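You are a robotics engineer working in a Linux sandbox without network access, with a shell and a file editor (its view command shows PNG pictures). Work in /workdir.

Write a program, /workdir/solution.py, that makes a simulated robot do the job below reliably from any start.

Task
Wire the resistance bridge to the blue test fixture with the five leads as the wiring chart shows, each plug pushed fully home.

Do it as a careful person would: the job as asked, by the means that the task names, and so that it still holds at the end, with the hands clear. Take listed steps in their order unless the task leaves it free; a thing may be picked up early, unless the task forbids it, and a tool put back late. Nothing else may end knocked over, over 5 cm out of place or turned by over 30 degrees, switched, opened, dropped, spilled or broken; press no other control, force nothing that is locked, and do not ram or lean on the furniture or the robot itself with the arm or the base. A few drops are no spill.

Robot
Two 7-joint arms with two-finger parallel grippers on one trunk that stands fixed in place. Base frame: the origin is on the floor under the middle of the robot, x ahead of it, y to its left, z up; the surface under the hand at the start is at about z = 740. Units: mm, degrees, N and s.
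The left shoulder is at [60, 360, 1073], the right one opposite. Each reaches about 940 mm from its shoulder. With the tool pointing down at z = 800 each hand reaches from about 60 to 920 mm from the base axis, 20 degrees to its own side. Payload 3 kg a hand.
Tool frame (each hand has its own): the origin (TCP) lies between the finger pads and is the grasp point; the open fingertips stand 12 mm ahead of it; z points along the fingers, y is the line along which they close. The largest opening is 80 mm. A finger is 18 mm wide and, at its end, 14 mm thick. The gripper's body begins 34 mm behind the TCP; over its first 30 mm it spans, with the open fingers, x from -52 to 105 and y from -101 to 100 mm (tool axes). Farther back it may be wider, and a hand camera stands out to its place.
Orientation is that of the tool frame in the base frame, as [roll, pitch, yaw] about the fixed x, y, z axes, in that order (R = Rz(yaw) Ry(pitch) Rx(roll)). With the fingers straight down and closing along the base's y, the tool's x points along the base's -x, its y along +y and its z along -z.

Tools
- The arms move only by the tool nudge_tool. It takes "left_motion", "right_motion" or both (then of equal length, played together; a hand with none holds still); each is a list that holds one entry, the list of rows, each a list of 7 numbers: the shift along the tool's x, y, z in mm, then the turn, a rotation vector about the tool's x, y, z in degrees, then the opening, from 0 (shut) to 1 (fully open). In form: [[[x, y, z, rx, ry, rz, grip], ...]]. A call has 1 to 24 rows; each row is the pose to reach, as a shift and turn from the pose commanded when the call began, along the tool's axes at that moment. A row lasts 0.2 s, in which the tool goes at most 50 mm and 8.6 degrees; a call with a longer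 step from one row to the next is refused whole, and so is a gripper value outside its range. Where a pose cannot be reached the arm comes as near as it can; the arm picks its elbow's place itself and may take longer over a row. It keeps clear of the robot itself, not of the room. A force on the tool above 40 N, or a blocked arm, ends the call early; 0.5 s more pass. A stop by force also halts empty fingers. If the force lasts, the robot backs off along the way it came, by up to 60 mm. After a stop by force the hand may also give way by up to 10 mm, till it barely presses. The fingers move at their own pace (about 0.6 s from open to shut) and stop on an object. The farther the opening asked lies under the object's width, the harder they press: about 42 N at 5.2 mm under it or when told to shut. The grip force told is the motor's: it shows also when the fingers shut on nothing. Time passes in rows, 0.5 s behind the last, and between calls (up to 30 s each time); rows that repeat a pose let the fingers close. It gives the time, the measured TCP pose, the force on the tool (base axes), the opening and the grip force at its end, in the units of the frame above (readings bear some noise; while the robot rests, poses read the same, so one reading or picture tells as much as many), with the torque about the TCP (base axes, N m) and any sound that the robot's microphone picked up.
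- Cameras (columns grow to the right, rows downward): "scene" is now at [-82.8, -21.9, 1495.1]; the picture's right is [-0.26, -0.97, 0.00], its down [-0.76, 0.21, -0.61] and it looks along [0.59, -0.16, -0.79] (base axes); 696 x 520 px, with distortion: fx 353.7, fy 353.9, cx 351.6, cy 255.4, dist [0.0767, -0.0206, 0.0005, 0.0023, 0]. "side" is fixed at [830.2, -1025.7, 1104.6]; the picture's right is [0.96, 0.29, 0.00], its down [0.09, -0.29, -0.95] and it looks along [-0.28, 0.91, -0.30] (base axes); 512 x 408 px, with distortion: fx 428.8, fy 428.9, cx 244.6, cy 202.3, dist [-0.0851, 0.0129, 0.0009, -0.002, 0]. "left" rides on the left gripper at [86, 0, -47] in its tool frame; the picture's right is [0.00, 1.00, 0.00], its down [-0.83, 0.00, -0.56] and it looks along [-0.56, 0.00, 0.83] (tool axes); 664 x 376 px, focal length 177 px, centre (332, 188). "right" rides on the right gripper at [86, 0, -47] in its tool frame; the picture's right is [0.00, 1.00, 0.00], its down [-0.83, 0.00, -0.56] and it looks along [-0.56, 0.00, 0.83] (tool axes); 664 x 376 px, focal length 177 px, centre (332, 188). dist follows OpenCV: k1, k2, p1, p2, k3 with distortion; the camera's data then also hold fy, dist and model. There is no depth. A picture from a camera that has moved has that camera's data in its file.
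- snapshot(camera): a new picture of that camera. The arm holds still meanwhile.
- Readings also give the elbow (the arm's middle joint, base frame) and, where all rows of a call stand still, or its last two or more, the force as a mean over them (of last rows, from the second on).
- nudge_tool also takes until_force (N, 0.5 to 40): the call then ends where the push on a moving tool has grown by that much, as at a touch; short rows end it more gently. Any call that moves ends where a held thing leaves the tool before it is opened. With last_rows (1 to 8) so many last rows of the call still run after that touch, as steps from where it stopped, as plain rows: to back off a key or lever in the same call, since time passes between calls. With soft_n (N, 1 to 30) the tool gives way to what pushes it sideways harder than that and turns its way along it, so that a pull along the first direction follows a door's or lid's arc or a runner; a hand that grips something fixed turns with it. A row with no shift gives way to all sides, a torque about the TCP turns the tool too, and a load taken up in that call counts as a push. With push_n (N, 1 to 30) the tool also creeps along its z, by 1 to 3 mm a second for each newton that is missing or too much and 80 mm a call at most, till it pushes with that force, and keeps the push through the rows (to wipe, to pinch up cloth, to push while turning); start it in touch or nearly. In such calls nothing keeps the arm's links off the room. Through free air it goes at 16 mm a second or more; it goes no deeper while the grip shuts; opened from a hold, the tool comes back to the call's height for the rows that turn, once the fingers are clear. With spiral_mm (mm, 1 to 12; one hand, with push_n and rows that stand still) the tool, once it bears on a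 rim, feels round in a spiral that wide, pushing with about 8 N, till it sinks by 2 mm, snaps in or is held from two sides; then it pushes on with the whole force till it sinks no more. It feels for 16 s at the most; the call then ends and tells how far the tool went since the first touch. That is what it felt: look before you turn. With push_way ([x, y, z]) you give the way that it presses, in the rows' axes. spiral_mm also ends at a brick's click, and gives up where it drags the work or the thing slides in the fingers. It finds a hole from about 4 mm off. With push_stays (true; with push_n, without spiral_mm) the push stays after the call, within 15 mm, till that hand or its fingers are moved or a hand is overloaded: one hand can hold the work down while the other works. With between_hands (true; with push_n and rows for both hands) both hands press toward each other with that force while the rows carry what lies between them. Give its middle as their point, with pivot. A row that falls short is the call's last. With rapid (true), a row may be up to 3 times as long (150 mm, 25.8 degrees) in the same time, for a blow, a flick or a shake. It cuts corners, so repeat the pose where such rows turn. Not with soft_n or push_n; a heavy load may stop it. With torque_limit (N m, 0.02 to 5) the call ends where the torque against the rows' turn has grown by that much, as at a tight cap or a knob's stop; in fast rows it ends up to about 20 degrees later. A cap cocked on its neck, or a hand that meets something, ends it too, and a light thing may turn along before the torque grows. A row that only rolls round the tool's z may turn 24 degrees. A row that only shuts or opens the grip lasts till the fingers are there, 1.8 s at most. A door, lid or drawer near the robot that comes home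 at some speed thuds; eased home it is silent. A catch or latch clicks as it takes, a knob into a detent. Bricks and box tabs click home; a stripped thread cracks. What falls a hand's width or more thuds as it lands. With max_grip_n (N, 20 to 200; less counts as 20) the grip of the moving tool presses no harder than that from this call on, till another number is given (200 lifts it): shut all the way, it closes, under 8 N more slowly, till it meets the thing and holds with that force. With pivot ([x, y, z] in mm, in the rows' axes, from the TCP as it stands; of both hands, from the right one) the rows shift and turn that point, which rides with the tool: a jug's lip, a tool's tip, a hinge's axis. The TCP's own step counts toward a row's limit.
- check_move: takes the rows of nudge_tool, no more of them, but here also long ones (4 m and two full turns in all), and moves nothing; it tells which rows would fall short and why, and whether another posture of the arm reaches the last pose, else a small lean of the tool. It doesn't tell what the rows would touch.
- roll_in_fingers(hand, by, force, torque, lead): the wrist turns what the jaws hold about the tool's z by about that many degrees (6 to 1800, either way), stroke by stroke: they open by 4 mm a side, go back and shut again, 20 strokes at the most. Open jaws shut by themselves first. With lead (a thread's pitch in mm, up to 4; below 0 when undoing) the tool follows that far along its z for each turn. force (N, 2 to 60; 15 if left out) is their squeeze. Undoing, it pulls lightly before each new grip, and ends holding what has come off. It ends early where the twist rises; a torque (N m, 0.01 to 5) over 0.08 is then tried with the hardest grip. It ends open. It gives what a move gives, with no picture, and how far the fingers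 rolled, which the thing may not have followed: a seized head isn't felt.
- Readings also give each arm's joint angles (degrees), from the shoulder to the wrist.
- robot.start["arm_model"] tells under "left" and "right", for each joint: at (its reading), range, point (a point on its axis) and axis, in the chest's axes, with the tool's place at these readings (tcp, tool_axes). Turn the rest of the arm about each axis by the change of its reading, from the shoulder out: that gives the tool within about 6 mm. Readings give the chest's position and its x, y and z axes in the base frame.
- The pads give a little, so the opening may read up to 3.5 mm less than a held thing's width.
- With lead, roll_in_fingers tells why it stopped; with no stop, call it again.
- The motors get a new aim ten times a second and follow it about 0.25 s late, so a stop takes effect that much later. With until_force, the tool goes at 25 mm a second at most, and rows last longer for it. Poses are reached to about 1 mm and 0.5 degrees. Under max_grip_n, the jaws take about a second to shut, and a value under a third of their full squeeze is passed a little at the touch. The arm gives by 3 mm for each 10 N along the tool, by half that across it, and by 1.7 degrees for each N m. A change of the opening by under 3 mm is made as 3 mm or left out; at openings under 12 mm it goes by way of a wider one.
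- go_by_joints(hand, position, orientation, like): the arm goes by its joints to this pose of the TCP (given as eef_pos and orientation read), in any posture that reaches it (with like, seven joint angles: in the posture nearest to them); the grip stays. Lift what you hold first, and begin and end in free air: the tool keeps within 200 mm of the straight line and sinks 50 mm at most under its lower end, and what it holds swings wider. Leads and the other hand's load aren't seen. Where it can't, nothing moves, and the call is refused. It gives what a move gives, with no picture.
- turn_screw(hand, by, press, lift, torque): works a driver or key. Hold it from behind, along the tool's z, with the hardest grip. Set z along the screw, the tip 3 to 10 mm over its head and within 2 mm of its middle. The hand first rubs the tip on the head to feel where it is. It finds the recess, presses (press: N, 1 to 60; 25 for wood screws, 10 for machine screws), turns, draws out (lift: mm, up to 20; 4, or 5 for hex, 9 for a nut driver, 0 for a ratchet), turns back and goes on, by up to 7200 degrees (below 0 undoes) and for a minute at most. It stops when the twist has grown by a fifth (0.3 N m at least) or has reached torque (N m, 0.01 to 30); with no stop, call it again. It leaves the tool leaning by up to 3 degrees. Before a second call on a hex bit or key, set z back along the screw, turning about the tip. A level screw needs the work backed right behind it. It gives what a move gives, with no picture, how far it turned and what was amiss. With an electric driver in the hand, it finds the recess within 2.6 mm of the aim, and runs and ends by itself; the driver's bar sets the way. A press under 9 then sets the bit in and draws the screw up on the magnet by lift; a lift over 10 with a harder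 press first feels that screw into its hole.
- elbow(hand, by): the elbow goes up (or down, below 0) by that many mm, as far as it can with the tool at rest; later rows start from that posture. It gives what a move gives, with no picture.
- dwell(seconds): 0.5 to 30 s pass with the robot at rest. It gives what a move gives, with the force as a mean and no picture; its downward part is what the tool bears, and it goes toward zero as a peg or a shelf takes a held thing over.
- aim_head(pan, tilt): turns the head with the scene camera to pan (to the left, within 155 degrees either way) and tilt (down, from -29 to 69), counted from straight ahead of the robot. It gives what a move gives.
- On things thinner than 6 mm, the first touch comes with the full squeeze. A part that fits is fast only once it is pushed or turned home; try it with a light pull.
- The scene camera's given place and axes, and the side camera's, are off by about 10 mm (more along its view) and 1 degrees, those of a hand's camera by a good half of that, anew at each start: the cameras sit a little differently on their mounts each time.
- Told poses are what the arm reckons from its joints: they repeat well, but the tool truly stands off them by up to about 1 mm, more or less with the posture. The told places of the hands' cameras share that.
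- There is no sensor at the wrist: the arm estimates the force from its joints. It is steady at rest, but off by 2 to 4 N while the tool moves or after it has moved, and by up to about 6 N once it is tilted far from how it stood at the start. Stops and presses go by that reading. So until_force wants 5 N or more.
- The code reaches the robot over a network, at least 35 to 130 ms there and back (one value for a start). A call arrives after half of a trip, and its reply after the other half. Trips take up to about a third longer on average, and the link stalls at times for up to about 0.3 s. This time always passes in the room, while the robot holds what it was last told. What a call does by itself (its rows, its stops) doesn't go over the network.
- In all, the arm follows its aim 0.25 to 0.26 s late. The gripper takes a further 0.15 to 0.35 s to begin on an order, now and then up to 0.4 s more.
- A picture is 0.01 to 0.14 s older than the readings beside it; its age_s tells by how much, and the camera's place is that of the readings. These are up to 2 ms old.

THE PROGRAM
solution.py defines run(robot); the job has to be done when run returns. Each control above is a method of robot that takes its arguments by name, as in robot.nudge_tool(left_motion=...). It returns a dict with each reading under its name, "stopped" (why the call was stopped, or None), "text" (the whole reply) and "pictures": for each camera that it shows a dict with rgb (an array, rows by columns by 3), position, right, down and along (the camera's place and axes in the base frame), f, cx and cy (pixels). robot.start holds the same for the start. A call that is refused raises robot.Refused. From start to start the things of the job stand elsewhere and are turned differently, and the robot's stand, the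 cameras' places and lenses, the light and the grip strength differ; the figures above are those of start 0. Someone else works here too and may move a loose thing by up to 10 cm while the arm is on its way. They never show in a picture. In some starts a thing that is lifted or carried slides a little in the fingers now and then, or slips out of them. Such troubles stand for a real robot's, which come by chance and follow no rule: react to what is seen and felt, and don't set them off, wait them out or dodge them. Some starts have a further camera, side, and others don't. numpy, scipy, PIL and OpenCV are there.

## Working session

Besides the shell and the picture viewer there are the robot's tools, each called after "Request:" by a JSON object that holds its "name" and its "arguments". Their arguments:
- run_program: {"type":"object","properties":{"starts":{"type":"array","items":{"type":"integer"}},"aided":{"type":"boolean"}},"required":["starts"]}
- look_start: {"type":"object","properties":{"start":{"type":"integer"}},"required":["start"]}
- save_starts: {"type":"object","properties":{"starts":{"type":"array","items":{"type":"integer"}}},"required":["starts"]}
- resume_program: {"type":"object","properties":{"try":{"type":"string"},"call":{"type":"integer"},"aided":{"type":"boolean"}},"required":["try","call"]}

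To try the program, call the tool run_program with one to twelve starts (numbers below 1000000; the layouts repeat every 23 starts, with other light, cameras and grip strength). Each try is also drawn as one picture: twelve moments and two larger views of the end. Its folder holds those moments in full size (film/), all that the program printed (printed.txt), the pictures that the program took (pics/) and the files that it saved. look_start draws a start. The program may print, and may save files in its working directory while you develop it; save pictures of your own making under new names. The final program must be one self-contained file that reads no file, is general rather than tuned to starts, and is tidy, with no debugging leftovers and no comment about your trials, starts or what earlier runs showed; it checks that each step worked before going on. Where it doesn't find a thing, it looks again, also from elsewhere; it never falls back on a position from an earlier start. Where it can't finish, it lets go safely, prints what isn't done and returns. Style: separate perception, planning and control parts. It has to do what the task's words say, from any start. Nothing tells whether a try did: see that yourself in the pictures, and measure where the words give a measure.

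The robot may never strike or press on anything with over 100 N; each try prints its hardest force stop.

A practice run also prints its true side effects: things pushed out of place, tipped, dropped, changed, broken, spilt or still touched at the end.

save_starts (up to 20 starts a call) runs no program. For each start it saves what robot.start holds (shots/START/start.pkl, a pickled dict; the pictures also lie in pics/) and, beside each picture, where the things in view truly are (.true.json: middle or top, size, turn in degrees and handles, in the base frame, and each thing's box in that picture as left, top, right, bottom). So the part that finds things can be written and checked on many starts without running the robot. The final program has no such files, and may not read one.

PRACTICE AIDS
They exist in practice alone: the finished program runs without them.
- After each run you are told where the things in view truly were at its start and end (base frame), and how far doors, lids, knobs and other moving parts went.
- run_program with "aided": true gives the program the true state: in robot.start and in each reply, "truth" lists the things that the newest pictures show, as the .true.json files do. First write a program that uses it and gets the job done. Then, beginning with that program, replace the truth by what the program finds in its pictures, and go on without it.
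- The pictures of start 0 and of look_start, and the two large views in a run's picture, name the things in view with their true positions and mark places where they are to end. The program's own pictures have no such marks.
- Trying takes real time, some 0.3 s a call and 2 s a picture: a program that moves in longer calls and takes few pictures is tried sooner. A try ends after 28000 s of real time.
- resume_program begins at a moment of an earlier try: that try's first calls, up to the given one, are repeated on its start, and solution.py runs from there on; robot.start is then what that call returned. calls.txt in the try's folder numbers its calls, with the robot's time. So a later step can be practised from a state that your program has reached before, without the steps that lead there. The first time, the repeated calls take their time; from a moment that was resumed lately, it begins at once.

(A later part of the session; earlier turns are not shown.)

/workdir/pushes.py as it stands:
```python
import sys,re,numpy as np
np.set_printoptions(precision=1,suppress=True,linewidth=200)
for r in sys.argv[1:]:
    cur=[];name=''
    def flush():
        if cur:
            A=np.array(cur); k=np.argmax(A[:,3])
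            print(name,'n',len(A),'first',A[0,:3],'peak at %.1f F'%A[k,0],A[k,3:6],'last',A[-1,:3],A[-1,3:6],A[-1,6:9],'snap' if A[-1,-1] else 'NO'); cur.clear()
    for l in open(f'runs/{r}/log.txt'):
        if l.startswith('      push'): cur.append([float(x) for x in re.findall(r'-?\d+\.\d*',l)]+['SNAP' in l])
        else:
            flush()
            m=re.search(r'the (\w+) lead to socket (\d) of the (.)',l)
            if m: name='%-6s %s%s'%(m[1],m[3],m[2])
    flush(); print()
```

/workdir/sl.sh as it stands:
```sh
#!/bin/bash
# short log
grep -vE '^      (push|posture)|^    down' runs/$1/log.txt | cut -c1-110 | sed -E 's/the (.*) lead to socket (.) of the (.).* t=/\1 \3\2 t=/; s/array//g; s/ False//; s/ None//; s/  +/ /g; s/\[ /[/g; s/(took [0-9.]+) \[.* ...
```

```bash
cd /workdir; ./sl.sh 017_start76; echo; ./sl.sh 017_start79; python pushes.py 017_start76 017_start79
```

```text
 POSTURE LOST [101.6 -58.9 -72.7 151.1 -78.2 59.6 60.3] [268.6 -473.8 7.7]|mount [-0.2 0. 0.4] [-7.7 8. 1.7] [[554.4, 29.5, 780.3], 45.0, [715.6, -149.5, 780.3]
#p12 c32 black b5 t=44|measure 0.85 -> 0.87 dip -6.0 lift -0.2|insert 0.0 hd 136 lean 31 [-149.2 -165.3]|FAKE 4|took 11.5 z-0.3|follow 0 0.72 [0.2 0. ] 0.0|enter 0.0 [0.7 7. 0.3]|rock 3.0:13.|rock -3.0:13.4|rock 6.0:14.|rock -5.0:14.6|rock 9.0:15.1|rock 0.0:16.7 
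#p15 c70 blue b4 t=106|measure 0.87 -> 0.87 dip -1.8 lift 0.1|insert 0.0 hd 134 lean 27 [-65.4 -231.8]|FAKE -4|took 11.5 z-0.2|follow 0 0.87 [0.3 0. ] 0.0|SHORT 1 row 1: joint 1, 6 at its end 1 is at the shoulder; short by 17.0 mm and 1.0 degrees [163.7|SHORT 1 row 1: joint 1, 6 at its end 1 is at the shoulder; short by 19.0 mm and 1.0 degrees [164.1|SHORT 1 row 1: joint 1, 6 at its end 1 is at the shoulder; short by 19.0 mm and 0.0 degrees [163.7|SHORT 1 row 1: joint 1, 6 at its end 1 is at the shoulder; short by 30.0 mm and 1.0 degrees [164.|MISHAP the socket is out of reach|SHORT 8 row 8: joint 6, 7 at its end 1 is at the shoulder; short by 10.0 mm and 7.0 degrees [155.2|SHORT w 2 row 2: joint 6, 7 at its end 1 is at the shoulder; short by 3.0 mm and 2.0 degrees [155.3|SHORT 1 row 1: joint 6, 7 at its end 1 is at the shoulder; short by 13.0 mm and 5.0 degrees [155.5|SHORT w 5 row 5: joint 6, 7 at its end 1 is at the shoulder; short by 3.0 mm and 3.0 degrees [155.5|SHORT 1 row 1: joint 6, 7 at its end 1 is at the shoulder; short by 11.0 mm and 5.0 degrees [154.9|SHORT w 1 row 1: joint 6, 7 at its end 1 is at the shoulder; short by 8.0 mm and 1.0 degrees [154.7
#p18 c94 blue b4 t=143|POSTURE LOST [154.7 -55. -109.4 119.5 129.9 -32.7 -209.6] [330.7 -337.3 17.2]|SHORT 1 row 1: joint 6, 7 at its end 1 is at the shoulder; short by 22.0 mm and 1.0 degrees [153.9|follow 0 0.88 [0.4 0. ] 0.0|measure 0.85 -> 0.84 dip 3.0 lift 1.2|insert 0.0 hd 76 lean 23 [-38.7 -145.8]|FAKE 7|took 11.5 z|follow 0 0.86 [-0.1 -0. ] 0.0|enter 0.0 [0.4 1.5 -0.1]|spiral [-0.6 7.5 -3.6] sank|rock 3.0:10.5|rock -3.0:13.1|rock 6.0:14.2|rock -5.0:16.2|rock 9.0:16.6|rock 0.0:17.4 
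#p23 c143 green b3 t=220|plug [-126.6, -52.8], 136, '0.89'|shift 3.3 beh -5 hd 136 lean -24 [-131.6 -52.9] [-113.5, -163.3], 161|took 11.8 z-0.2
#p28 c165 green b3 t=264|measure 0.88 -> 0.88 dip -1.2 lift 0.5|insert 0.1 hd 163 lean 27 [-99.7 -157.2]|FAKE -7|took 11.8 z0.2|follow 0 0.75 [1.8 2. ] 1.4|enter 0.0 [0.1 3.6 -0.2]|spiral [-1.4 9.1 4. ] sank|rock 3.0:10.3|rock -3.0 [-1.4 10.3 0. ] 21.3|rock 6.0:14.7 
#p31 c199 yellow b2 t=330|POSTURE LOST [144.9 -64.8 -109.5 122.3 -103.5 37.6 50.4] [310.3 -411.5 -6. ]|POSTURE LOST [-15.2 63. 81. 126.4 -77.3 76.3 -27.9] [452.8 -252.5 -1.4]|measure 0.89 -> 0.89 dip -1.8 lift 0.6|insert 0.0 hd 137 lean 27 [-123. -121.]|FAKE 0|took 11.5 z-0.1|follow 0 0.69 [-0.2 1. ] -0.7|enter 0.0 [-0.2 13.4 1.2]
#p34 c232 red b1 t=389|measure 0.88 -> 0.88 dip -1.8 lift 0.8|insert 1.0 beh 7 hd 122 lean 27 [-38.8 -189.3]|FAKE 5|took 11.8 z|follow 0 0.53 [-0.4 0. ] -1.4|enter 0.0 [-0.3 2.8 0. ]|spiral [-0.8 8.6 -7.1]|rock 3.0:15.|rock -3.0:16.|rock 6.0:17.|rock -5.0:18.1|rock 9.0:18.2|rock 0.0:19.6|MISHAP the plug didn't go home
#p37 c281 red b1 t=483|POSTURE LOST [124. -59.1 -103.3 145.2 -53.4 39.2 -58.1] [275. -472.4 -6.4]|follow 0 0.58 [-3.1 7.2] -3.5|measure 0.87 -> 0.86 dip -1.2 lift 0.8|insert 0.0 hd 72 lean 27 [-45.7 -186.1]|FAKE -5|took 11.8 z-0.1|follow 0 0.58 [-0.5 0. ] 0.0|enter 0.0 [0.4 1.6 -0.3]|spiral [0. 7.4 3.8] sank|rock 3.0:9.9|rock -3.0 [-1.1 14.4 -0. ] 22.7|rock 6.0:17.4|rock -5.0:18.4|rock 9.0:21.|rock 0.0:21.9|MISHAP the plug didn't go home
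#p41 c333 red b1 t=569|follow 0 0.59 [-0.5 5. ] -0.7|measure 0.89 -> 0.87 dip -1.2 lift 0.9|insert 0.0 hd 55 lean 27 [-51.2 -188.1]|FAKE 9|took 11.8 z-0.2|follow 0 0.47 [-0.7 -1. ] -0.7|enter 0.0 [0.2 -0.7 -0.1]|spiral [-0.3 4.6 -5.2] sank|enter 4.0 [0.4 0.2 3.7]|spiral [3.1 0.7 8.2]|enter -4.0 [-0.5 4.8 -5.7]|spiral [-1.5 6. -4.2] sank|rock 3.0:6.9|rock -3.0:6.7|rock 6.0:9.8|rock -5.0:13.|rock 9.0:14.2|rock 0.0:14.9|MISHAP the plug didn't go home
#p45 c395 red b1 t=685|follow 0 0.58 [-1.8 2. ] -1.4|measure 0.90 -> 0.88 dip -0.7 lift 0.9|insert 0.4 hd 38 lean 26 [-54.5 -185.3]|FAKE -8|took 11.5 z-0.3|follow 0 0.58 [0.2 -1. ] 0.0|enter 0.0 [-0.5 1.6 -0.1]|spiral [0.3 9.6 -0.8] sank|rock 3.0:12.5|rock -3.0:14.4|rock 6.0:15.1|rock -5.0:17.1|rock 9.0:17.|rock 0.0:18.7 
#p49 c435 yellow f1 t=754|plug [311.5, -97.3], -34, '0.90'|measure 0.90 -> 0.90 dip -2.3 lift 0.1|insert 2.3 hd -4 lean 28 [302.7 -98.9]|FAKE 0|took 11.8 z0.4|follow 1 0.86 [-0.4 -0. ] 0.0|enter 0.0 [0.1 -1.8 -0.1]|spiral [0.2 9.6 0.5] sank
#p57 c472 red f2 t=809|plug [295.5, -164.6], -37, '0.90'|shift 3.9 beh 38 hd -40 lean 0 [257.3 -169.2] [252.7, -149. ], -39|took 2.5 z0.1
#p62 c495 red f2 t=852|measure 0.90 -> 0.89 dip -0.5 lift -0.2|insert 0.0 hd -29 lean 26 [281.9 -145.3]|FAKE 0|took 11.8 z-0.3|width 0.0 stopped in row 6 right hand: the held thing left the tool; the commanded pose is now the measu|MISHAP no single plug is between the fingers
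#p64 c511 red f2 t=880|measure 0.90 -> 0.89 dip -0.5 lift 0.2|insert 0.1 hd -24 lean 17 [282. -146.7]|FAKE 0|took 11.8 z-0.3|width 0.0 stopped in row 6 right hand: the held thing left the tool; the commanded pose is now the measu|MISHAP no single plug is between the fingers
#p66 c528 red f2 t=908|measure 0.89 -> 0.89 dip -0.2 lift 0.5|insert 0.6 hd -27 lean 9 [282.8 -154. ]|FAKE 0|took 11.8 z-0.1|follow 1 0.73 [-0.5 -0. ] 0.0|enter 0.0 [-0.4 12. 0.4]|rock 3.0:13.5|rock -3.0:15.3|rock 6.0:16.5 SNAP
#p69 c562 blue f3 t=962|measure 0.88 -> 0.88 dip -2.3 lift -0.1|insert 0.0 hd -36 lean 28 [350.5 -247.3]|FAKE 0|took 11.8 z|follow 1 0.70 [-0.3 1. ] 0.0|enter 0.0 [-0.3 6.5 0.6]|rock 3.0:13.5|rock -3.0:13.9|rock 6.0:15.8|rock -5.0 [0.1 17.7 -3. ] 21.2 SNAP
#p72 c596 black f4 t=1017|measure 0.96 -> 0.94 dip -5.8 lift -1.2|insert 0.0 hd -18 lean 31 [282.4 -197. ]|FAKE 0|took 11.8 z-0.1|follow 1 0.51 [-0.3 1. ] 0.0|enter 0.0 [-0.4 4. 1.5]|spiral [0. 8.4 -0.4] sank|rock 3.0:11.6|rock -3.0:12.8|rock 6.0:13.7|rock -5.0:14.5|rock 9.0:15.6|rock 0.0:18.9 SNAP
#p75 c634 green f5 t=1085|plug [326. , -41.5], 1, '0.91'|shift 6.7 beh 78 hd 18 lean 20 [271.1 -97.5] [284.5, -163. ], -43|took 2.8 z-0.2
#p80 c658 green f5 t=1130|measure 0.89 -> 0.90 dip -1.8 lift 1.0|insert 0.0 hd -38 lean 27 [353.4 -167.5]|FAKE 0|took 11.8 z|follow 1 0.51 [10.3 -35.9] 0.0|enter 0.0 [0.7 -0.2 -0.1]|spiral [-0.9 10.1 1.7] sank|rock 3.0:14.5|follow 1 0.49 [0.6 1. ] 0.0|inspect 1 ['yellow', 'red', 'blue', 'black', 'green']|follow 0 0.46 [-0.4 0. ] -0.7|inspect 0 ['red', 'yellow', 'green', 'blue', 'black']|END wall 2279|

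 POSTURE LOST [101.7 -59.2 -72.8 151.3 -78.6 59.9 60.5] [270.3 -473.7 6.8]|mount [-0.2 0.2 0.5] [2.2 4.1 -7.7] [[592.2, -7.8, 780.3], 44.9, [752.9, -193.8, 780.3]
#p12 c34 black b5 t=46|measure 0.83 -> 0.86 dip -5.8 lift -0.2|insert 0.0 hd 139 lean 31 [-100.2 -132.9]|FAKE 4|took 11.5 z0.3|follow 0 0.79 [-0.1 -0. ] 0.0|enter 0.0 [-1.1 9.9 0.2]
#p15 c61 blue b4 t=87|measure 0.88 -> 0.89 dip -2.3 lift -1.5|insert 0.0 hd 135 lean 28 [-73.3 -222.1]|FAKE -4|took 11.5 z-0.2|follow 0 0.82 [-0.4 -1. ] 0.0|SHORT 5 row 5: joint 1, 6 at its end 1 is at the shoulder; short by 14.0 mm and 0.0 degrees [163.8|SHORT 1 row 1: joint 1, 6 at its end 1 is at the shoulder; short by 19.0 mm and 1.0 degrees [163.7|SHORT 1 row 1: joint 1, 6 at its end 1 is at the shoulder; short by 16.0 mm and 1.0 degrees [163.9|SHORT 1 row 1: joint 1, 6 at its end 1 is at the shoulder; short by 15.0 mm and 1.0 degrees [164.2|MISHAP the socket is out of reach|SHORT w 6 row 6: joint 6, 7 at its end 1 is at the shoulder; short by 5.0 mm and 3.0 degrees [154.7|SHORT w 2 row 2: joint 6, 7 at its end 1 is at the shoulder; short by 3.0 mm and 2.0 degrees [154.6|SHORT 1 row 1: joint 6, 7 at its end 1 is at the shoulder; short by 11.0 mm and 5.0 degrees [154.|SHORT w 5 row 5: joint 6, 7 at its end 1 is at the shoulder; short by 3.0 mm and 3.0 degrees [152.7|SHORT 1 row 1: joint 6, 7 at its end 1 is at the shoulder; short by 13.0 mm and 6.0 degrees [152.8|SHORT 1 row 1: joint 6, 7 at its end 1 is at the shoulder; short by 14.0 mm and 6.0 degrees [152.6|SHORT w 1 row 1: joint 6, 7 at its end 1 is at the shoulder; short by 8.0 mm and 1.0 degrees [152.3
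#p18 c87 blue b4 t=126|POSTURE LOST [152.3 -55.8 -111.7 114.1 131.2 -32.7 -209.5] [284. -358.4 15.1]|SHORT 1 row 1: joint 6, 7 at its end 1 is at the shoulder; short by 22.0 mm and 2.0 degrees [151.2|follow 0 0.86 [-0.2 -0. ] 0.0|measure 0.77 -> 0.78 dip 5.2 lift 2.3|insert 0.0 hd 66 lean 20 [-31.2 -122. ]|FAKE 7|took 11.5 z0.3|follow 0 0.78 [-0. 0.] 0.0|enter 0.0 [0.6 0.5 -0.4]|spiral [-0.2 7.1 -3.7] sank|rock 3.0:8.1|rock -3.0:9.9|rock 6.0:12.2|rock -5.0:14.5|rock 9.0:14.5|rock 0.0:16.5 
#p23 c132 green b3 t=199|plug [-85.4, -38.7], 137, '0.89'|shift 5.4 beh -20 hd 152 lean -35 [-105.4 -39.7] [-78.2, -155.2], 165|took 1.9 z0.7
#p28 c154 green b3 t=242|measure 0.90 -> 0.90 dip 0.5 lift -1.4|insert 1.3 hd 187 lean 25 [-61.6 -129.4]|FAKE -7|took 11.8 z|follow 0 0.76 [2.5 2. ] 1.4|enter 0.0 [-0. 1.5 0.2]|spiral [-1.6 6.5 3.4] sank|rock 3.0:9.2|rock -3.0:9.2|rock 6.0:12.5|rock -5.0:15.3|rock 9.0:17.8 
#p31 c194 yellow b2 t=304|plug [-136.6, -95.9], 134, '0.87'|measure 0.87 -> 0.88 dip -1.8 lift 0.6|insert 2.0 hd 104 lean 27 [-126.6 -95.8]|FAKE 0|took 11.8 z0.1|follow 0 0.67 [0.3 0. ] 0.0|enter 0.0 [0.3 -2. -0.4]|spiral [0. 8.3 2.2] sank|rock 3.0:10.6|rock -3.0:11.6|rock 6.0:11.6|rock -5.0:13.6|rock 9.0 [-0.3 13.8 5. ] 34.1|rock 0.0:15.6 SNAP
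#p38 c238 red b1 t=374|plug [-31.6, -179.2], 124, '0.82'|shift 4.4 beh -20 hd 124 lean 0 [-51.2 -175.4] [-56.8, -219.9], 143|took 2.9 z0.6
#p43 c263 red b1 t=417|measure 0.89 -> 0.89 dip -1.2 lift -0.1|insert 0.0 hd 143 lean 27 [-25.4 -216. ]|FAKE 5|took 11.8 z|follow 0 0.62 [0.3 1. ] -0.7|enter 0.0 [-0.3 0.8 -0. ]|spiral [0.2 11.3 -2.6] sank|rock 3.0 [-0. 11.8 -1. ] 26.9|rock -3.0:13.9|rock 6.0:16.5|rock -5.0:18.5 SNAP
#p46 c296 yellow f1 t=467|plug [310.8, -86.1], -32, '0.90'|rake 7.3 beh 58 hd -105 lean -46 [249. -92.] [273.8, -135. ], -105|raked [1.3 8.7 -0.6] [0.2 -0.6 1.3] stopped in row 11 right hand: the force on the tool changed by a|MISHAP the lead is caught
#p51 c317 yellow f1 t=502|plug [326.7, -116.4], -23, '0.90'|shift 9.7 beh 58 hd -25 lean 0 [272. -136.9] [300.9, -162.8], -67|took 2.9 z4.5
#p56 c340 yellow f1 t=549|plug [328.1, -113.5], -23, '0.90'|shift 8.4 beh 38 hd 154 lean 0 [292.2 -127.6] [292.6, -190.1], 130|took 2.9 z4.7
#p61 c364 yellow f1 t=595|plug [332.5, -194.4], -56, '0.90'|measure 0.90 -> 0.89 dip -1.1 lift -0.2|insert 3.1 hd -57 lean 27 [323.7 -192.7]|FAKE -5|took 11.5 z6.6|follow 1 0.87 [-0.3 -1. ] 0.0|enter 0.0 [0.4 3.5 -0. ]|spiral [-0.6 9.3 2.4] sank|rock 3.0:16.4|rock -3.0:16.6|rock 6.0:17.3|rock -5.0:19.|rock 9.0 [-2.5 21.9 5. ] 33.4|rock 0.0:22.8|MISHAP the plug didn't go home
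#p68 c421 yellow f1 t=679|follow 1 0.82 [-3.2 6.2] -2.1|reseat|enter 0.0 [-0.3 4.2 -0. ]|spiral [-0.3 10. 0.1] sank|rock 3.0:11.|rock -3.0:11.6|rock 6.0:11.9|rock -5.0:13.6|rock 9.0:13.9|rock 0.0:15.|MISHAP the plug didn't go home
#p69 c459 yellow f1 t=740|follow 1 0.89 [-0.9 1. ] -0.7|plug [154.5, -129.7], 72, '0.81'|measure 0.81 -> 0.80 dip 3.5 lift 1.5|insert 0.0 hd 73 lean 22 [159.4 -138.4]|FAKE 9|took 11.5 z0.3|follow 1 0.88 [-0.7 1. ] -0.7|enter 0.0 [-0.1 1.3 0. ]|spiral [-1.3 7.5 -3.7] sank|rock 3.0:8.6|rock -3.0:10.7|rock 6.0:11.4|rock -5.0 [-1.2 15.1 -2. ] 21.2|rock 9.0:15.6|rock 0.0:16.7|MISHAP the plug didn't go home
#p78 c518 yellow f1 t=835|follow 1 0.91 [-1.9 3. ] -1.4|measure 0.82 -> 0.79 dip 4.2 lift 1.8|insert 0.1 hd 83 lean 21 [163.2 -134.4]|FAKE -8|took 11.5 z0.3|follow 1 0.90 [0.4 0. ] 0.0|enter 0.0 [0.4 3.4 -0.2]|spiral [-0.2 9.5 6. ] sank|rock 3.0:10.6|rock -3.0 [-0.5 11.2 3. ] 22.3|rock 6.0:14.3|rock -5.0:20.4|rock 9.0:22.4|rock 0.0:24.1|MISHAP the plug didn't go home
#p82 c569 yellow f1 t=923|follow 1 0.88 [-1.1 4. ] -1.4|measure 0.79 -> 0.79 dip 4.0 lift 2.1|insert 0.1 hd 78 lean 12 [172.6 -130.9]|FAKE 0|took 11.8 z0.5|follow 1 0.84 [0.2 0. ] 0.0|enter 0.0 [0.5 2.3 1.1]|spiral [0.1 12.4 1.6] sank|rock 3.0:13.8|rock -3.0:14.3|rock 6.0:14.3|rock -5.0:15.5|rock 9.0:16.1|rock 0.0:18.4 SNAP
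#p86 c608 red f2 t=984|measure 0.91 -> 0.90 dip -2.8 lift -0.5|insert 2.1 beh 13 hd -30 lean 28 [328.2 -130.7]|FAKE 0|took 11.8 z0.5|follow 1 0.76 [0.4 -0. ] 0.0|enter 0.0 [-0.3 7.8 0.4]|rock 3.0:13.|rock -3.0 [-0. 14.6 -2. ] 23.2|rock 6.0:15.|rock -5.0 [-0.2 15.9 -4. ] 20.9|rock 9.0:17.6|rock 0.0:18.5 SNAP
#p89 c646 blue f3 t=1046|measure 0.90 -> 0.90 dip -2.3 lift -1.1|insert 0.0 hd -22 lean 28 [343.6 -227. ]|FAKE 0|took 11.5 z0.3|follow 1 0.70 [0.2 1. ] 0.0|enter 0.0 [-0.7 8. -0.2]|rock 3.0:13.1|rock -3.0:13.7|rock 6.0:14.3|rock -5.0:14.7|rock 9.0:15.4|rock 0.0:16.4 
#p92 c686 black f4 t=1109|plug|shift 4.8 beh 38 hd -6 lean 0 [352.4 -149.5] [345.3, -139.6], -16|took 11.5 z4.4
#p98 c714 black f4 t=1155|plug [343.8, -139. ], -7, '0.89'|measure 0.89 -> 0.90 dip -8.2 lift -1.4|insert 0.2 hd -8 lean 25 [335.8 -144.9]|FAKE 0|took 11.8 z0.6|follow 1 0.47 [0.4 -0. ] 0.0|enter 0.0 [0.5 1.4 0.3]|spiral [-0. 6.9 1.3] sank|rock 3.0:11.4|rock -3.0:11.9|rock 6.0:15.3 
#p106 c764 green f5 t=1226|measure 0.90 -> 0.90 dip -1.8 lift -0.2|insert 0.0 hd -21 lean 27 [388.4 -203.7]|FAKE 0|took 11.8 z0.5|follow 1 0.47 [1.5 2.1] 1.4|enter 0.0 [-0.1 11.6 0.5]|rock 3.0:16.8|rock -3.0:19.1|rock 6.0:20.6|rock -5.0:23.2 SNAP|follow 1 0.52 [3.1 3. ] 1.4|inspect 1 ['yellow', 'red', 'blue', 'black', 'green']|follow 0 0.50 [-0.3 1. ] -0.7|inspect 0 ['red', 'yellow', 'green', 'blue', 'black']|END wall 2350|
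black  b5 n 8 first [7.  0.7 0.4] peak at 12.2 F [17.9  2.   2.2] last [12.2  0.6 -0.1] [17.9  2.   2.2] [11.5  0.1 -0.3] NO
black  b5 n 1 first [13.2  0.8  0.1] peak at 13.2 F [16.1  3.5  3.5] last [13.2  0.8  0.1] [16.1  3.5  3.5] [11.5  0.1  2.5] NO
black  b5 n 1 first [14.   0.7  1.5] peak at 14.0 F [18.7  5.5  7. ] last [14.   0.7  1.5] [18.7  5.5  7. ] [11.5  0.   5.3] NO
black  b5 n 1 first [15.   0.8  4.5] peak at 15.0 F [19.2  5.4  9.8] last [15.   0.8  4.5] [19.2  5.4  9.8] [11.5  0.1  8.6] NO
black  b5 n 1 first [18.8  1.1  0.2] peak at 18.8 F [16.6  4.3  5.4] last [18.8  1.1  0.2] [16.6  4.3  5.4] [11.5 -0.1 -0.3] snap
blue   b4 n 7 first [ 7.4 -0.5 -3.6] peak at 10.2 F [18.1  5.1  0.5] last [10.2 -0.3 -3.5] [18.1  5.1  0.5] [11.5 -0.2 -1.3] NO
blue   b4 n 2 first [13.2 -0.4 -2.7] peak at 13.6 F [19.3  4.3  2. ] last [13.6 -0.4 -2.6] [19.3  4.3  2. ] [11.5 -0.3 -3.3] NO
blue   b4 n 1 first [14.2 -0.2  0.5] peak at 14.2 F [18.8  4.5  8.1] last [14.2 -0.2  0.5] [18.8  4.5  8.1] [12.  -0.3  4.3] NO
blue   b4 n 1 first [16.6  0.6  3.2] peak at 16.6 F [16.4  3.8 11.9] last [16.6  0.6  3.2] [16.4  3.8 11.9] [12.  -0.3  7.8] NO
blue   b4 n 3 first [17.5  0.8 -0.8] peak at 17.5 F [22.2  1.7  4.6] last [20.5  1.  -1.1] [21.   1.3  4.7] [12.  -0.3 -0.8] snap
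green  b3 n 4 first [ 9.2 -1.4  4. ] peak at 9.1 F [17.5 -2.8  1.7] last [ 9.1 -1.3  3.9] [17.5 -2.8  1.7] [11.8  0.5 -0.9] NO
green  b3 n 1 first [10.3 -1.5  4.1] peak at 10.3 F [18.1 -1.4  1.5] last [10.3 -1.5  4.1] [18.1 -1.4  1.5] [11.8  0.5  2.1] NO
green  b3 n 6 first [15.3 -1.5  2.2] peak at 21.0 F [11.2 -1.3 -3.6] last [21.  -1.5  2.2] [11.2 -1.3 -3.6] [11.8  0.6  4.7] snap
yellow b2 n 6 first [14.  -0.2  1.2] peak at 16.5 F [13.6  2.1  0.6] last [18.7 -0.1  0.9] [13.1  1.6  1.6] [11.5 -0.1 -0. ] snap
red    b1 n 7 first [ 8.6 -0.8 -7.1] peak at 14.7 F [18.8 -2.4  2.5] last [14.7 -2.6 -6. ] [18.8 -2.4  2.5] [11.8  0.2 -0. ] NO
red    b1 n 1 first [15.  -2.8 -5.7] peak at 15.0 F [15.8 -1.5  1.9] last [15.  -2.8 -5.7] [15.8 -1.5  1.9] [11.8  0.4  2.7] NO
red    b1 n 1 first [16.7 -3.6 -4.8] peak at 16.7 F [16.9  1.9  2.9] last [16.7 -3.6 -4.8] [16.9  1.9  2.9] [11.8  0.4 -2.4] NO
red    b1 n 1 first [17.  -3.9 -1.6] peak at 17.0 F [16.2  0.7  8.7] last [17.  -3.9 -1.6] [16.2  0.7  8.7] [11.8  0.2  5.5] NO
red    b1 n 1 first [18.2 -4.1  1.9] peak at 18.2 F [18.  -0.5 11. ] last [18.2 -4.1  1.9] [18.  -0.5 11. ] [11.8  0.   9.1] NO
red    b1 n 6 first [19.7 -4.1 -2.5] peak at 24.2 F [25.4  1.2 10.1] last [26.1 -4.4 -3.5] [24.2  2.3  8.4] [12.  -0.1 -0.2] NO
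red    b1 n 3 first [7.4 0.  3.8] peak at 7.8 F [15.5  0.7  0.4] last [7.8 0.  3.7] [15.5  0.7  0.4] [11.8  0.1 -0.4] NO
red    b1 n 5 first [11.2 -0.1  3.7] peak at 13.5 F [17.6  3.1  2.2] last [13.5 -0.5  3.6] [17.6  3.1  2.2] [11.8  0.2  2.6] NO
red    b1 n 2 first [15.6 -1.4 -0.4] peak at 16.3 F [15.6  2.3 -4. ] last [16.3 -2.2 -0.5] [15.6  2.3 -4. ] [11.8  0.3 -3.7] NO
red    b1 n 1 first [17.3 -2.1  3.1] peak at 17.3 F [16.7  5.  -0.4] last [17.3 -2.1  3.1] [16.7  5.  -0.4] [11.8  0.1  4.7] NO
red    b1 n 2 first [19.1 -3.4 -2.1] peak at 20.4 F [15.5  5.8 -6.4] last [20.4 -4.1 -2. ] [15.5  5.8 -6.4] [11.8  0.1 -5.6] NO
red    b1 n 6 first [21.9 -3.9  1.2] peak at 26.6 F [18.6  9.6 -1. ] last [28.7 -5.   0.3] [16.8 11.2 -0.7] [11.8  0.1 -0.8] NO
red    b1 n 4 first [ 6.  -1.6 -4.2] peak at 6.4 F [15.9  2.5  4.4] last [ 6.4 -1.3 -4.6] [15.9  2.5  4.4] [11.8 -0.9 -0.8] NO
red    b1 n 3 first [ 8.1 -1.2 -4.9] peak at 9.4 F [16.9  4.   4.1] last [ 9.4 -0.9 -4.9] [16.9  4.   4.1] [11.8 -0.9 -4.1] NO
red    b1 n 2 first [13.2 -0.9 -3.6] peak at 13.7 F [20.8  1.5  7. ] last [13.7 -0.9 -3.5] [20.8  1.5  7. ] [11.8 -1.1 -5. ] NO
red    b1 n 6 first [15.1 -1.1 -1.8] peak at 20.2 F [25.6  6.   8.5] last [20.2 -2.1 -3. ] [25.6  6.   8.5] [11.8 -0.8 -1.1] NO
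red    b1 n 5 first [ 9.6  0.3 -0.9] peak at 12.5 F [17.3  3.2  0.3] last [12.5 -0.  -1. ] [17.3  3.2  0.3] [11.5  0.3 -0.8] NO
red    b1 n 1 first [12.5 -0.   0.8] peak at 12.5 F [18.9  3.   5.8] last [12.5 -0.   0.8] [18.9  3.   5.8] [11.5  0.4  2.1] NO
red    b1 n 1 first [14.6  0.1 -0.3] peak at 14.6 F [18.1  2.3  3.9] last [14.6  0.1 -0.3] [18.1  2.3  3.9] [11.5  0.1 -3.6] NO
red    b1 n 1 first [15.1  0.3  3.2] peak at 15.1 F [17.7  4.7  8.6] last [15.1  0.3  3.2] [17.7  4.7  8.6] [11.5  0.1  5.3] NO
red    b1 n 1 first [17.1  0.   5.1] peak at 17.1 F [15.8  5.9  9.9] last [17.1  0.   5.1] [15.8  5.9  9.9] [11.8  0.1  8.1] NO
red    b1 n 2 first [19.9 -0.4  0.8] peak at 19.9 F [16.5  3.7  4.1] last [21.4 -0.2  0.9] [16.2  4.   4.4] [11.8  0.1 -0.3] snap
yellow f1 n 6 first [9.6 0.2 0.6] peak at 13.1 F [15.   3.4  0.5] last [13.1  0.4  0.2] [15.   3.4  0.5] [11.8  0.  -0.3] snap
red    f2 n 5 first [12.  -0.4  0.3] peak at 13.6 F [17.   2.2  3. ] last [13.6 -0.4  0.3] [17.   2.2  3. ] [11.8  0.  -0.6] NO
red    f2 n 1 first [13.5 -0.2  0.4] peak at 13.5 F [18.6  5.3  4.6] last [13.5 -0.2  0.4] [18.6  5.3  4.6] [11.8  0.4  2. ] NO
red    f2 n 1 first [15.3 -0.1 -0.7] peak at 15.3 F [16.8  2.4  0.5] last [15.3 -0.1 -0.7] [16.8  2.4  0.5] [11.8  0.3 -3.2] NO
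blue   f3 n 9 first [ 6.5 -0.2  0.6] peak at 13.4 F [15.1  2.5  4.4] last [13.4 -0.2  0.6] [15.1  2.5  4.4] [11.8  0.   0.3] NO
blue   f3 n 1 first [13.9 -0.1 -1.2] peak at 13.9 F [16.3  2.4  1. ] last [13.9 -0.1 -1.2] [16.3  2.4  1. ] [11.8 -0.3 -2.6] NO
blue   f3 n 2 first [15.9 -0.1  2.3] peak at 15.9 F [18.9  4.8  6.2] last [15.9 -0.2  2.3] [18.9  4.8  6.2] [11.8  0.1  5.4] NO
black  f4 n 5 first [ 8.3  0.  -0.3] peak at 8.4 F [15.2  6.1  1.4] last [ 8.4  0.2 -0.6] [15.2  6.1  1.4] [11.8 -0.2 -1.6] NO
black  f4 n 3 first [12.   0.1 -0.5] peak at 12.7 F [15.   5.1  1.1] last [12.7  0.4 -0.6] [15.   5.1  1.1] [11.8 -0.3  1.1] NO
black  f4 n 1 first [13.7  0.6 -0.8] peak at 13.7 F [16.   3.7  0.6] last [13.7  0.6 -0.8] [16.   3.7  0.6] [11.8  0.   4. ] NO
black  f4 n 2 first [15.5  0.8  1.2] peak at 15.7 F [16.4  5.6  2.8] last [15.7  0.8  1.2] [16.4  5.6  2.8] [11.8  0.   6.5] NO
green  f5 n 7 first [10.1 -0.9  1.7] peak at 13.0 F [15.4  1.3  0.3] last [13.   0.3  0.6] [15.4  1.3  0.3] [11.8 -0.1 -1.4] NO
green  f5 n 2 first [16.6  0.5  0.9] peak at 16.6 F [11.4 -2.4 -0.4] last [18.   0.5  1.2] [11.2 -1.8 -0.8] [11.8 -0.2  1.4] snap

black  b5 n 7 first [ 9.9 -1.2  0.3] peak at 12.3 F [12.7  5.5  2.3] last [15.6 -1.  -0.2] [10.4  5.3  1.7] [11.5  0.1 -0.1] snap
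blue   b4 n 5 first [ 7.1 -0.2 -3.7] peak at 7.9 F [18.1  3.9  1.1] last [ 7.9 -0.1 -3.3] [18.1  3.9  1.1] [11.5  0.5 -0.9] NO
blue   b4 n 1 first [10.  0. -2.] peak at 10.0 F [16.4  2.5  2.4] last [10.  0. -2.] [16.4  2.5  2.4] [11.5  0.  -2.6] NO
blue   b4 n 2 first [12.1 -0.1  1. ] peak at 12.2 F [18.8  4.3 11.2] last [12.2  0.   1. ] [18.8  4.3 11.2] [11.8  0.2  5.2] NO
blue   b4 n 2 first [14.5  1.8  3.3] peak at 14.5 F [15.6 -0.1 12.7] last [14.5  1.8  3.3] [15.6 -0.1 12.7] [11.8 -0.1  8.3] NO
blue   b4 n 3 first [16.7  1.8 -0.1] peak at 18.2 F [21.9  0.4  7.5] last [18.2  1.9  0.1] [21.9  0.4  7.5] [11.8  0.2  0.8] snap
green  b3 n 5 first [ 6.5 -1.7  3.4] peak at 7.5 F [18.2  2.5  2. ] last [ 7.5 -1.5  3.3] [18.2  2.5  2. ] [11.8  0.6 -0.6] NO
green  b3 n 1 first [ 9.2 -1.7  3.4] peak at 9.2 F [17.7  3.6  2.8] last [ 9.2 -1.7  3.4] [17.7  3.6  2.8] [11.8  0.5  2.4] NO
green  b3 n 4 first [13.1 -1.6  1.2] peak at 14.3 F [16.7  2.8 -2.7] last [14.3 -1.5  1.5] [16.7  2.8 -2.7] [11.8  0.5  5. ] NO
green  b3 n 1 first [15.5 -1.4 -4.2] peak at 15.5 F [ 15.    0.7 -10.1] last [15.5 -1.4 -4.2] [ 15.    0.7 -10.1] [11.8  0.2 -5.6] NO
green  b3 n 2 first [17.8 -1.1  3.6] peak at 18.8 F [15.8  1.  -1.5] last [18.8 -1.5  3.5] [15.8  1.  -1.5] [11.8  0.1  8.1] snap
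yellow b2 n 5 first [8.3 0.1 2.2] peak at 10.8 F [16.4  2.1  1. ] last [10.8  0.1  1.1] [16.4  2.1  1. ] [11.8  0.  -0.7] NO
yellow b2 n 1 first [10.8 -0.   1.3] peak at 10.8 F [18.8  2.5  0.3] last [10.8 -0.   1.3] [18.8  2.5  0.3] [11.8  0.3  2.1] NO
yellow b2 n 1 first [11.6  0.1  2.8] peak at 11.6 F [17.9  3.9  3.1] last [11.6  0.1  2.8] [17.9  3.9  3.1] [11.8 -0.   5.1] NO
yellow b2 n 1 first [13.8 -0.3  5. ] peak at 13.8 F [18.4  5.5  6.9] last [13.8 -0.3  5. ] [18.4  5.5  6.9] [11.8  0.1  7.9] NO
red    b1 n 4 first [11.3  0.2 -2.6] peak at 11.7 F [18.8  2.4  2.8] last [11.7  0.2 -2.6] [18.8  2.4  2.8] [11.8  0.3 -2. ] NO
red    b1 n 1 first [11.8  0.1 -1. ] peak at 11.8 F [17.6  2.5  5.5] last [11.8  0.1 -1. ] [17.6  2.5  5.5] [11.8  0.4  0.9] NO
red    b1 n 2 first [13.9  0.2 -2.3] peak at 16.0 F [15.2  1.3  4.1] last [16.   0.  -2.1] [15.2  1.3  4.1] [11.8  0.4 -4.3] NO
red    b1 n 1 first [16.6  0.   1.9] peak at 16.6 F [16.3  2.6  8.5] last [16.6  0.   1.9] [16.3  2.6  8.5] [11.8  0.2  4.3] NO
yellow f1 n 9 first [ 9.3 -0.6  2.3] peak at 15.2 F [16.5  2.4 -2.1] last [15.2  0.5  0.7] [16.5  2.4 -2.1] [11.5 -0.2 -1.8] NO
yellow f1 n 1 first [16.5  0.6  1.6] peak at 16.5 F [15.6  2.3 -1.3] last [16.5  0.6  1.6] [15.6  2.3 -1.3] [11.5 -0.4  1.2] NO
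yellow f1 n 1 first [17.4  0.4  2.9] peak at 17.4 F [17.1  4.1 -0.1] last [17.4  0.4  2.9] [17.1  4.1 -0.1] [11.5 -0.1  4.1] NO
yellow f1 n 3 first [20.4 -1.7 -3.5] peak at 21.4 F [17.9  8.4 -4.2] last [21.4 -2.8 -3.6] [17.9  8.4 -4.2] [11.5 -0.3 -6.9] NO
yellow f1 n 5 first [23.2 -2.4 -0.9] peak at 26.0 F [23.6 11.6 -0.4] last [30.9 -4.7 -0.3] [16.5 10.4 -1.7] [10.9 -0.1 -1.8] NO
yellow f1 n 4 first [10.  -0.3  0. ] peak at 10.5 F [15.3  4.2  0.7] last [10.5 -0.3 -0.2] [15.3  4.2  0.7] [11.5  0.3 -1.5] NO
yellow f1 n 1 first [11.8 -0.3 -1.1] peak at 11.8 F [16.5  4.5 -0.2] last [11.8 -0.3 -1.1] [16.5  4.5 -0.2] [11.5  0.2 -4.3] NO
yellow f1 n 1 first [11.9 -0.3  2.3] peak at 11.9 F [17.4  4.8  4.5] last [11.9 -0.3  2.3] [17.4  4.8  4.5] [11.5  0.2  4.2] NO
yellow f1 n 5 first [15.7 -0.9  0.1] peak at 16.9 F [21.9  5.7  0.4] last [20.7 -1.8 -0.6] [17.9  6.9 -1.8] [11.8 -0.1 -1.6] NO
yellow f1 n 5 first [ 7.5 -1.2 -3.7] peak at 8.2 F [16.6  4.7  2.1] last [ 8.2 -1.4 -3.9] [16.6  4.7  2.1] [11.8  0.2 -0.5] NO
yellow f1 n 2 first [11.4 -1.1 -3.9] peak at 11.4 F [17.7  3.6  5.9] last [11.4 -1.  -4. ] [17.7  3.6  5.9] [11.8  0.  -3.5] NO
yellow f1 n 2 first [15.1 -1.2 -2.1] peak at 15.4 F [16.6  5.   8.8] last [15.4 -1.2 -2.3] [16.6  5.   8.8] [11.8  0.1 -4.8] NO
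yellow f1 n 1 first [15.6 -1.3  3.9] peak at 15.6 F [16.6  6.4 15.9] last [15.6 -1.3  3.9] [16.6  6.4 15.9] [12.2  0.1  8.5] NO
yellow f1 n 5 first [16.8 -1.4  0.1] peak at 17.1 F [23.   7.1  8.9] last [22.4 -2.1 -1.4] [21.4  6.6  7.8] [11.8 -0.1 -0.5] NO
yellow f1 n 4 first [ 9.4 -0.2  6. ] peak at 10.1 F [15.5  4.2  2.4] last [10.1  0.   5.7] [15.5  4.2  2.4] [11.5  0.2 -0.5] NO
yellow f1 n 1 first [10.7 -0.6  5.8] peak at 10.7 F [15.1  4.9  1.8] last [10.7 -0.6  5.8] [15.1  4.9  1.8] [11.5  0.5  2.2] NO
yellow f1 n 6 first [15.1 -0.7  4.6] peak at 17.7 F [19.   5.6  0.4] last [17.7 -0.5  4.3] [19.   5.6  0.4] [11.5  0.1  5. ] NO
yellow f1 n 2 first [21.3 -1.9 -0.7] peak at 22.3 F [16.2  6.3 -5.8] last [22.3 -2.5 -1.2] [16.2  6.3 -5.8] [11.5  0.1 -5.9] NO
yellow f1 n 1 first [22.5 -2.6  7.2] peak at 22.5 F [17.8  8.4  2.1] last [22.5 -2.6  7.2] [17.8  8.4  2.1] [11.8  0.2  8.1] NO
yellow f1 n 4 first [24.1 -2.8  2.8] peak at 24.1 F [18.   7.7 -2.5] last [29.3 -3.2  2.1] [15.7 10.  -4.3] [11.8 -0.  -0.8] NO
yellow f1 n 5 first [12.4  0.1  1.6] peak at 13.2 F [16.9  3.4  3.9] last [13.2  0.6  1.5] [16.9  3.4  3.9] [11.8 -0.1 -0.4] NO
yellow f1 n 1 first [14.2  0.3  3.1] peak at 14.2 F [15.3  3.6  6.3] last [14.2  0.3  3.1] [15.3  3.6  6.3] [11.8 -0.2  5.1] NO
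yellow f1 n 1 first [16.1  0.4  4.9] peak at 16.1 F [19.4  6.4  7.9] last [16.1  0.4  4.9] [19.4  6.4  7.9] [11.8  0.1  8.2] NO
red    f2 n 6 first [ 7.8 -0.3  0.4] peak at 11.8 F [15.   3.   1.7] last [11.8 -0.1  0.3] [15.   3.   1.7] [11.8  0.  -0.2] NO
red    f2 n 3 first [13.4 -0.2  0.6] peak at 14.4 F [16.1  5.5  0.8] last [14.4 -0.1  0.4] [16.1  5.5  0.8] [11.8  0.1  2.4] NO
red    f2 n 1 first [15.  -0.1  1.3] peak at 15.0 F [16.   6.3  2. ] last [15.  -0.1  1.3] [16.   6.3  2. ] [11.8  0.2  4.9] NO
red    f2 n 1 first [15.9 -0.2 -4.1] peak at 15.9 F [18.8  4.6 -3.2] last [15.9 -0.2 -4.1] [18.8  4.6 -3.2] [11.8 -0.1 -5.5] NO
blue   f3 n 8 first [ 8.  -0.6 -0.3] peak at 12.7 F [15.3  1.6 -0.1] last [12.7 -0.4 -0.5] [15.3  1.6 -0.1] [11.5  0.3 -0.4] NO
blue   f3 n 1 first [13.3 -0.5 -0.4] peak at 13.3 F [16.8  2.4 -0.3] last [13.3 -0.5 -0.4] [16.8  2.4 -0.3] [11.5  0.4  2.5] NO
blue   f3 n 1 first [14.3 -0.5  1.8] peak at 14.3 F [15.9  2.8  3.4] last [14.3 -0.5  1.8] [15.9  2.8  3.4] [11.5  0.2  5.5] NO
blue   f3 n 3 first [16.4 -0.2  0.7] peak at 16.5 F [22.   6.6  3.4] last [19.6 -0.3  0.4] [16.4  4.4  3.6] [11.5  0.5 -0.2] snap
black  f4 n 5 first [ 6.8 -0.1  1.2] peak at 7.3 F [15.6  3.9  4.1] last [7.3 0.  1. ] [15.6  3.9  4.1] [11.8  0.3 -0.4] NO
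black  f4 n 3 first [11.4  0.4  0.3] peak at 11.4 F [15.3  2.1  1.8] last [11.4  0.5  0.2] [15.3  2.1  1.8] [11.8  0.1  2.2] NO
black  f4 n 1 first [12.2  1.1 -3.7] peak at 12.2 F [15.1  0.1 -5.3] last [12.2  1.1 -3.7] [15.1  0.1 -5.3] [11.8  0.  -3.9] NO
black  f4 n 4 first [15.3  1.3 -0.9] peak at 15.7 F [14.5 -0.1 -0.6] last [18.7  1.4 -0. ] [11.2 -0.6 -0.9] [11.8 -0.1  4.9] snap
green  f5 n 9 first [11.5 -0.2  0.4] peak at 16.4 F [15.1  4.6  1.7] last [16.4  0.4 -0.2] [15.1  4.6  1.7] [11.8  0.2 -0.4] NO
green  f5 n 2 first [18.3  0.8  0.2] peak at 18.3 F [16.6  4.7  1.4] last [18.3  0.8  0.2] [16.6  4.7  1.4] [11.8  0.3  2.6] NO
green  f5 n 1 first [19.9  1.4 -2. ] peak at 19.9 F [15.2  4.1  0.4] last [19.9  1.4 -2. ] [15.2  4.1  0.4] [11.8  0.3 -3.3] NO
green  f5 n 2 first [20.7  1.7  1.8] peak at 20.7 F [18.4  4.3  3.5] last [20.7  1.7  1.8] [18.4  4.3  3.5] [11.8  0.1  5.4] NO
```

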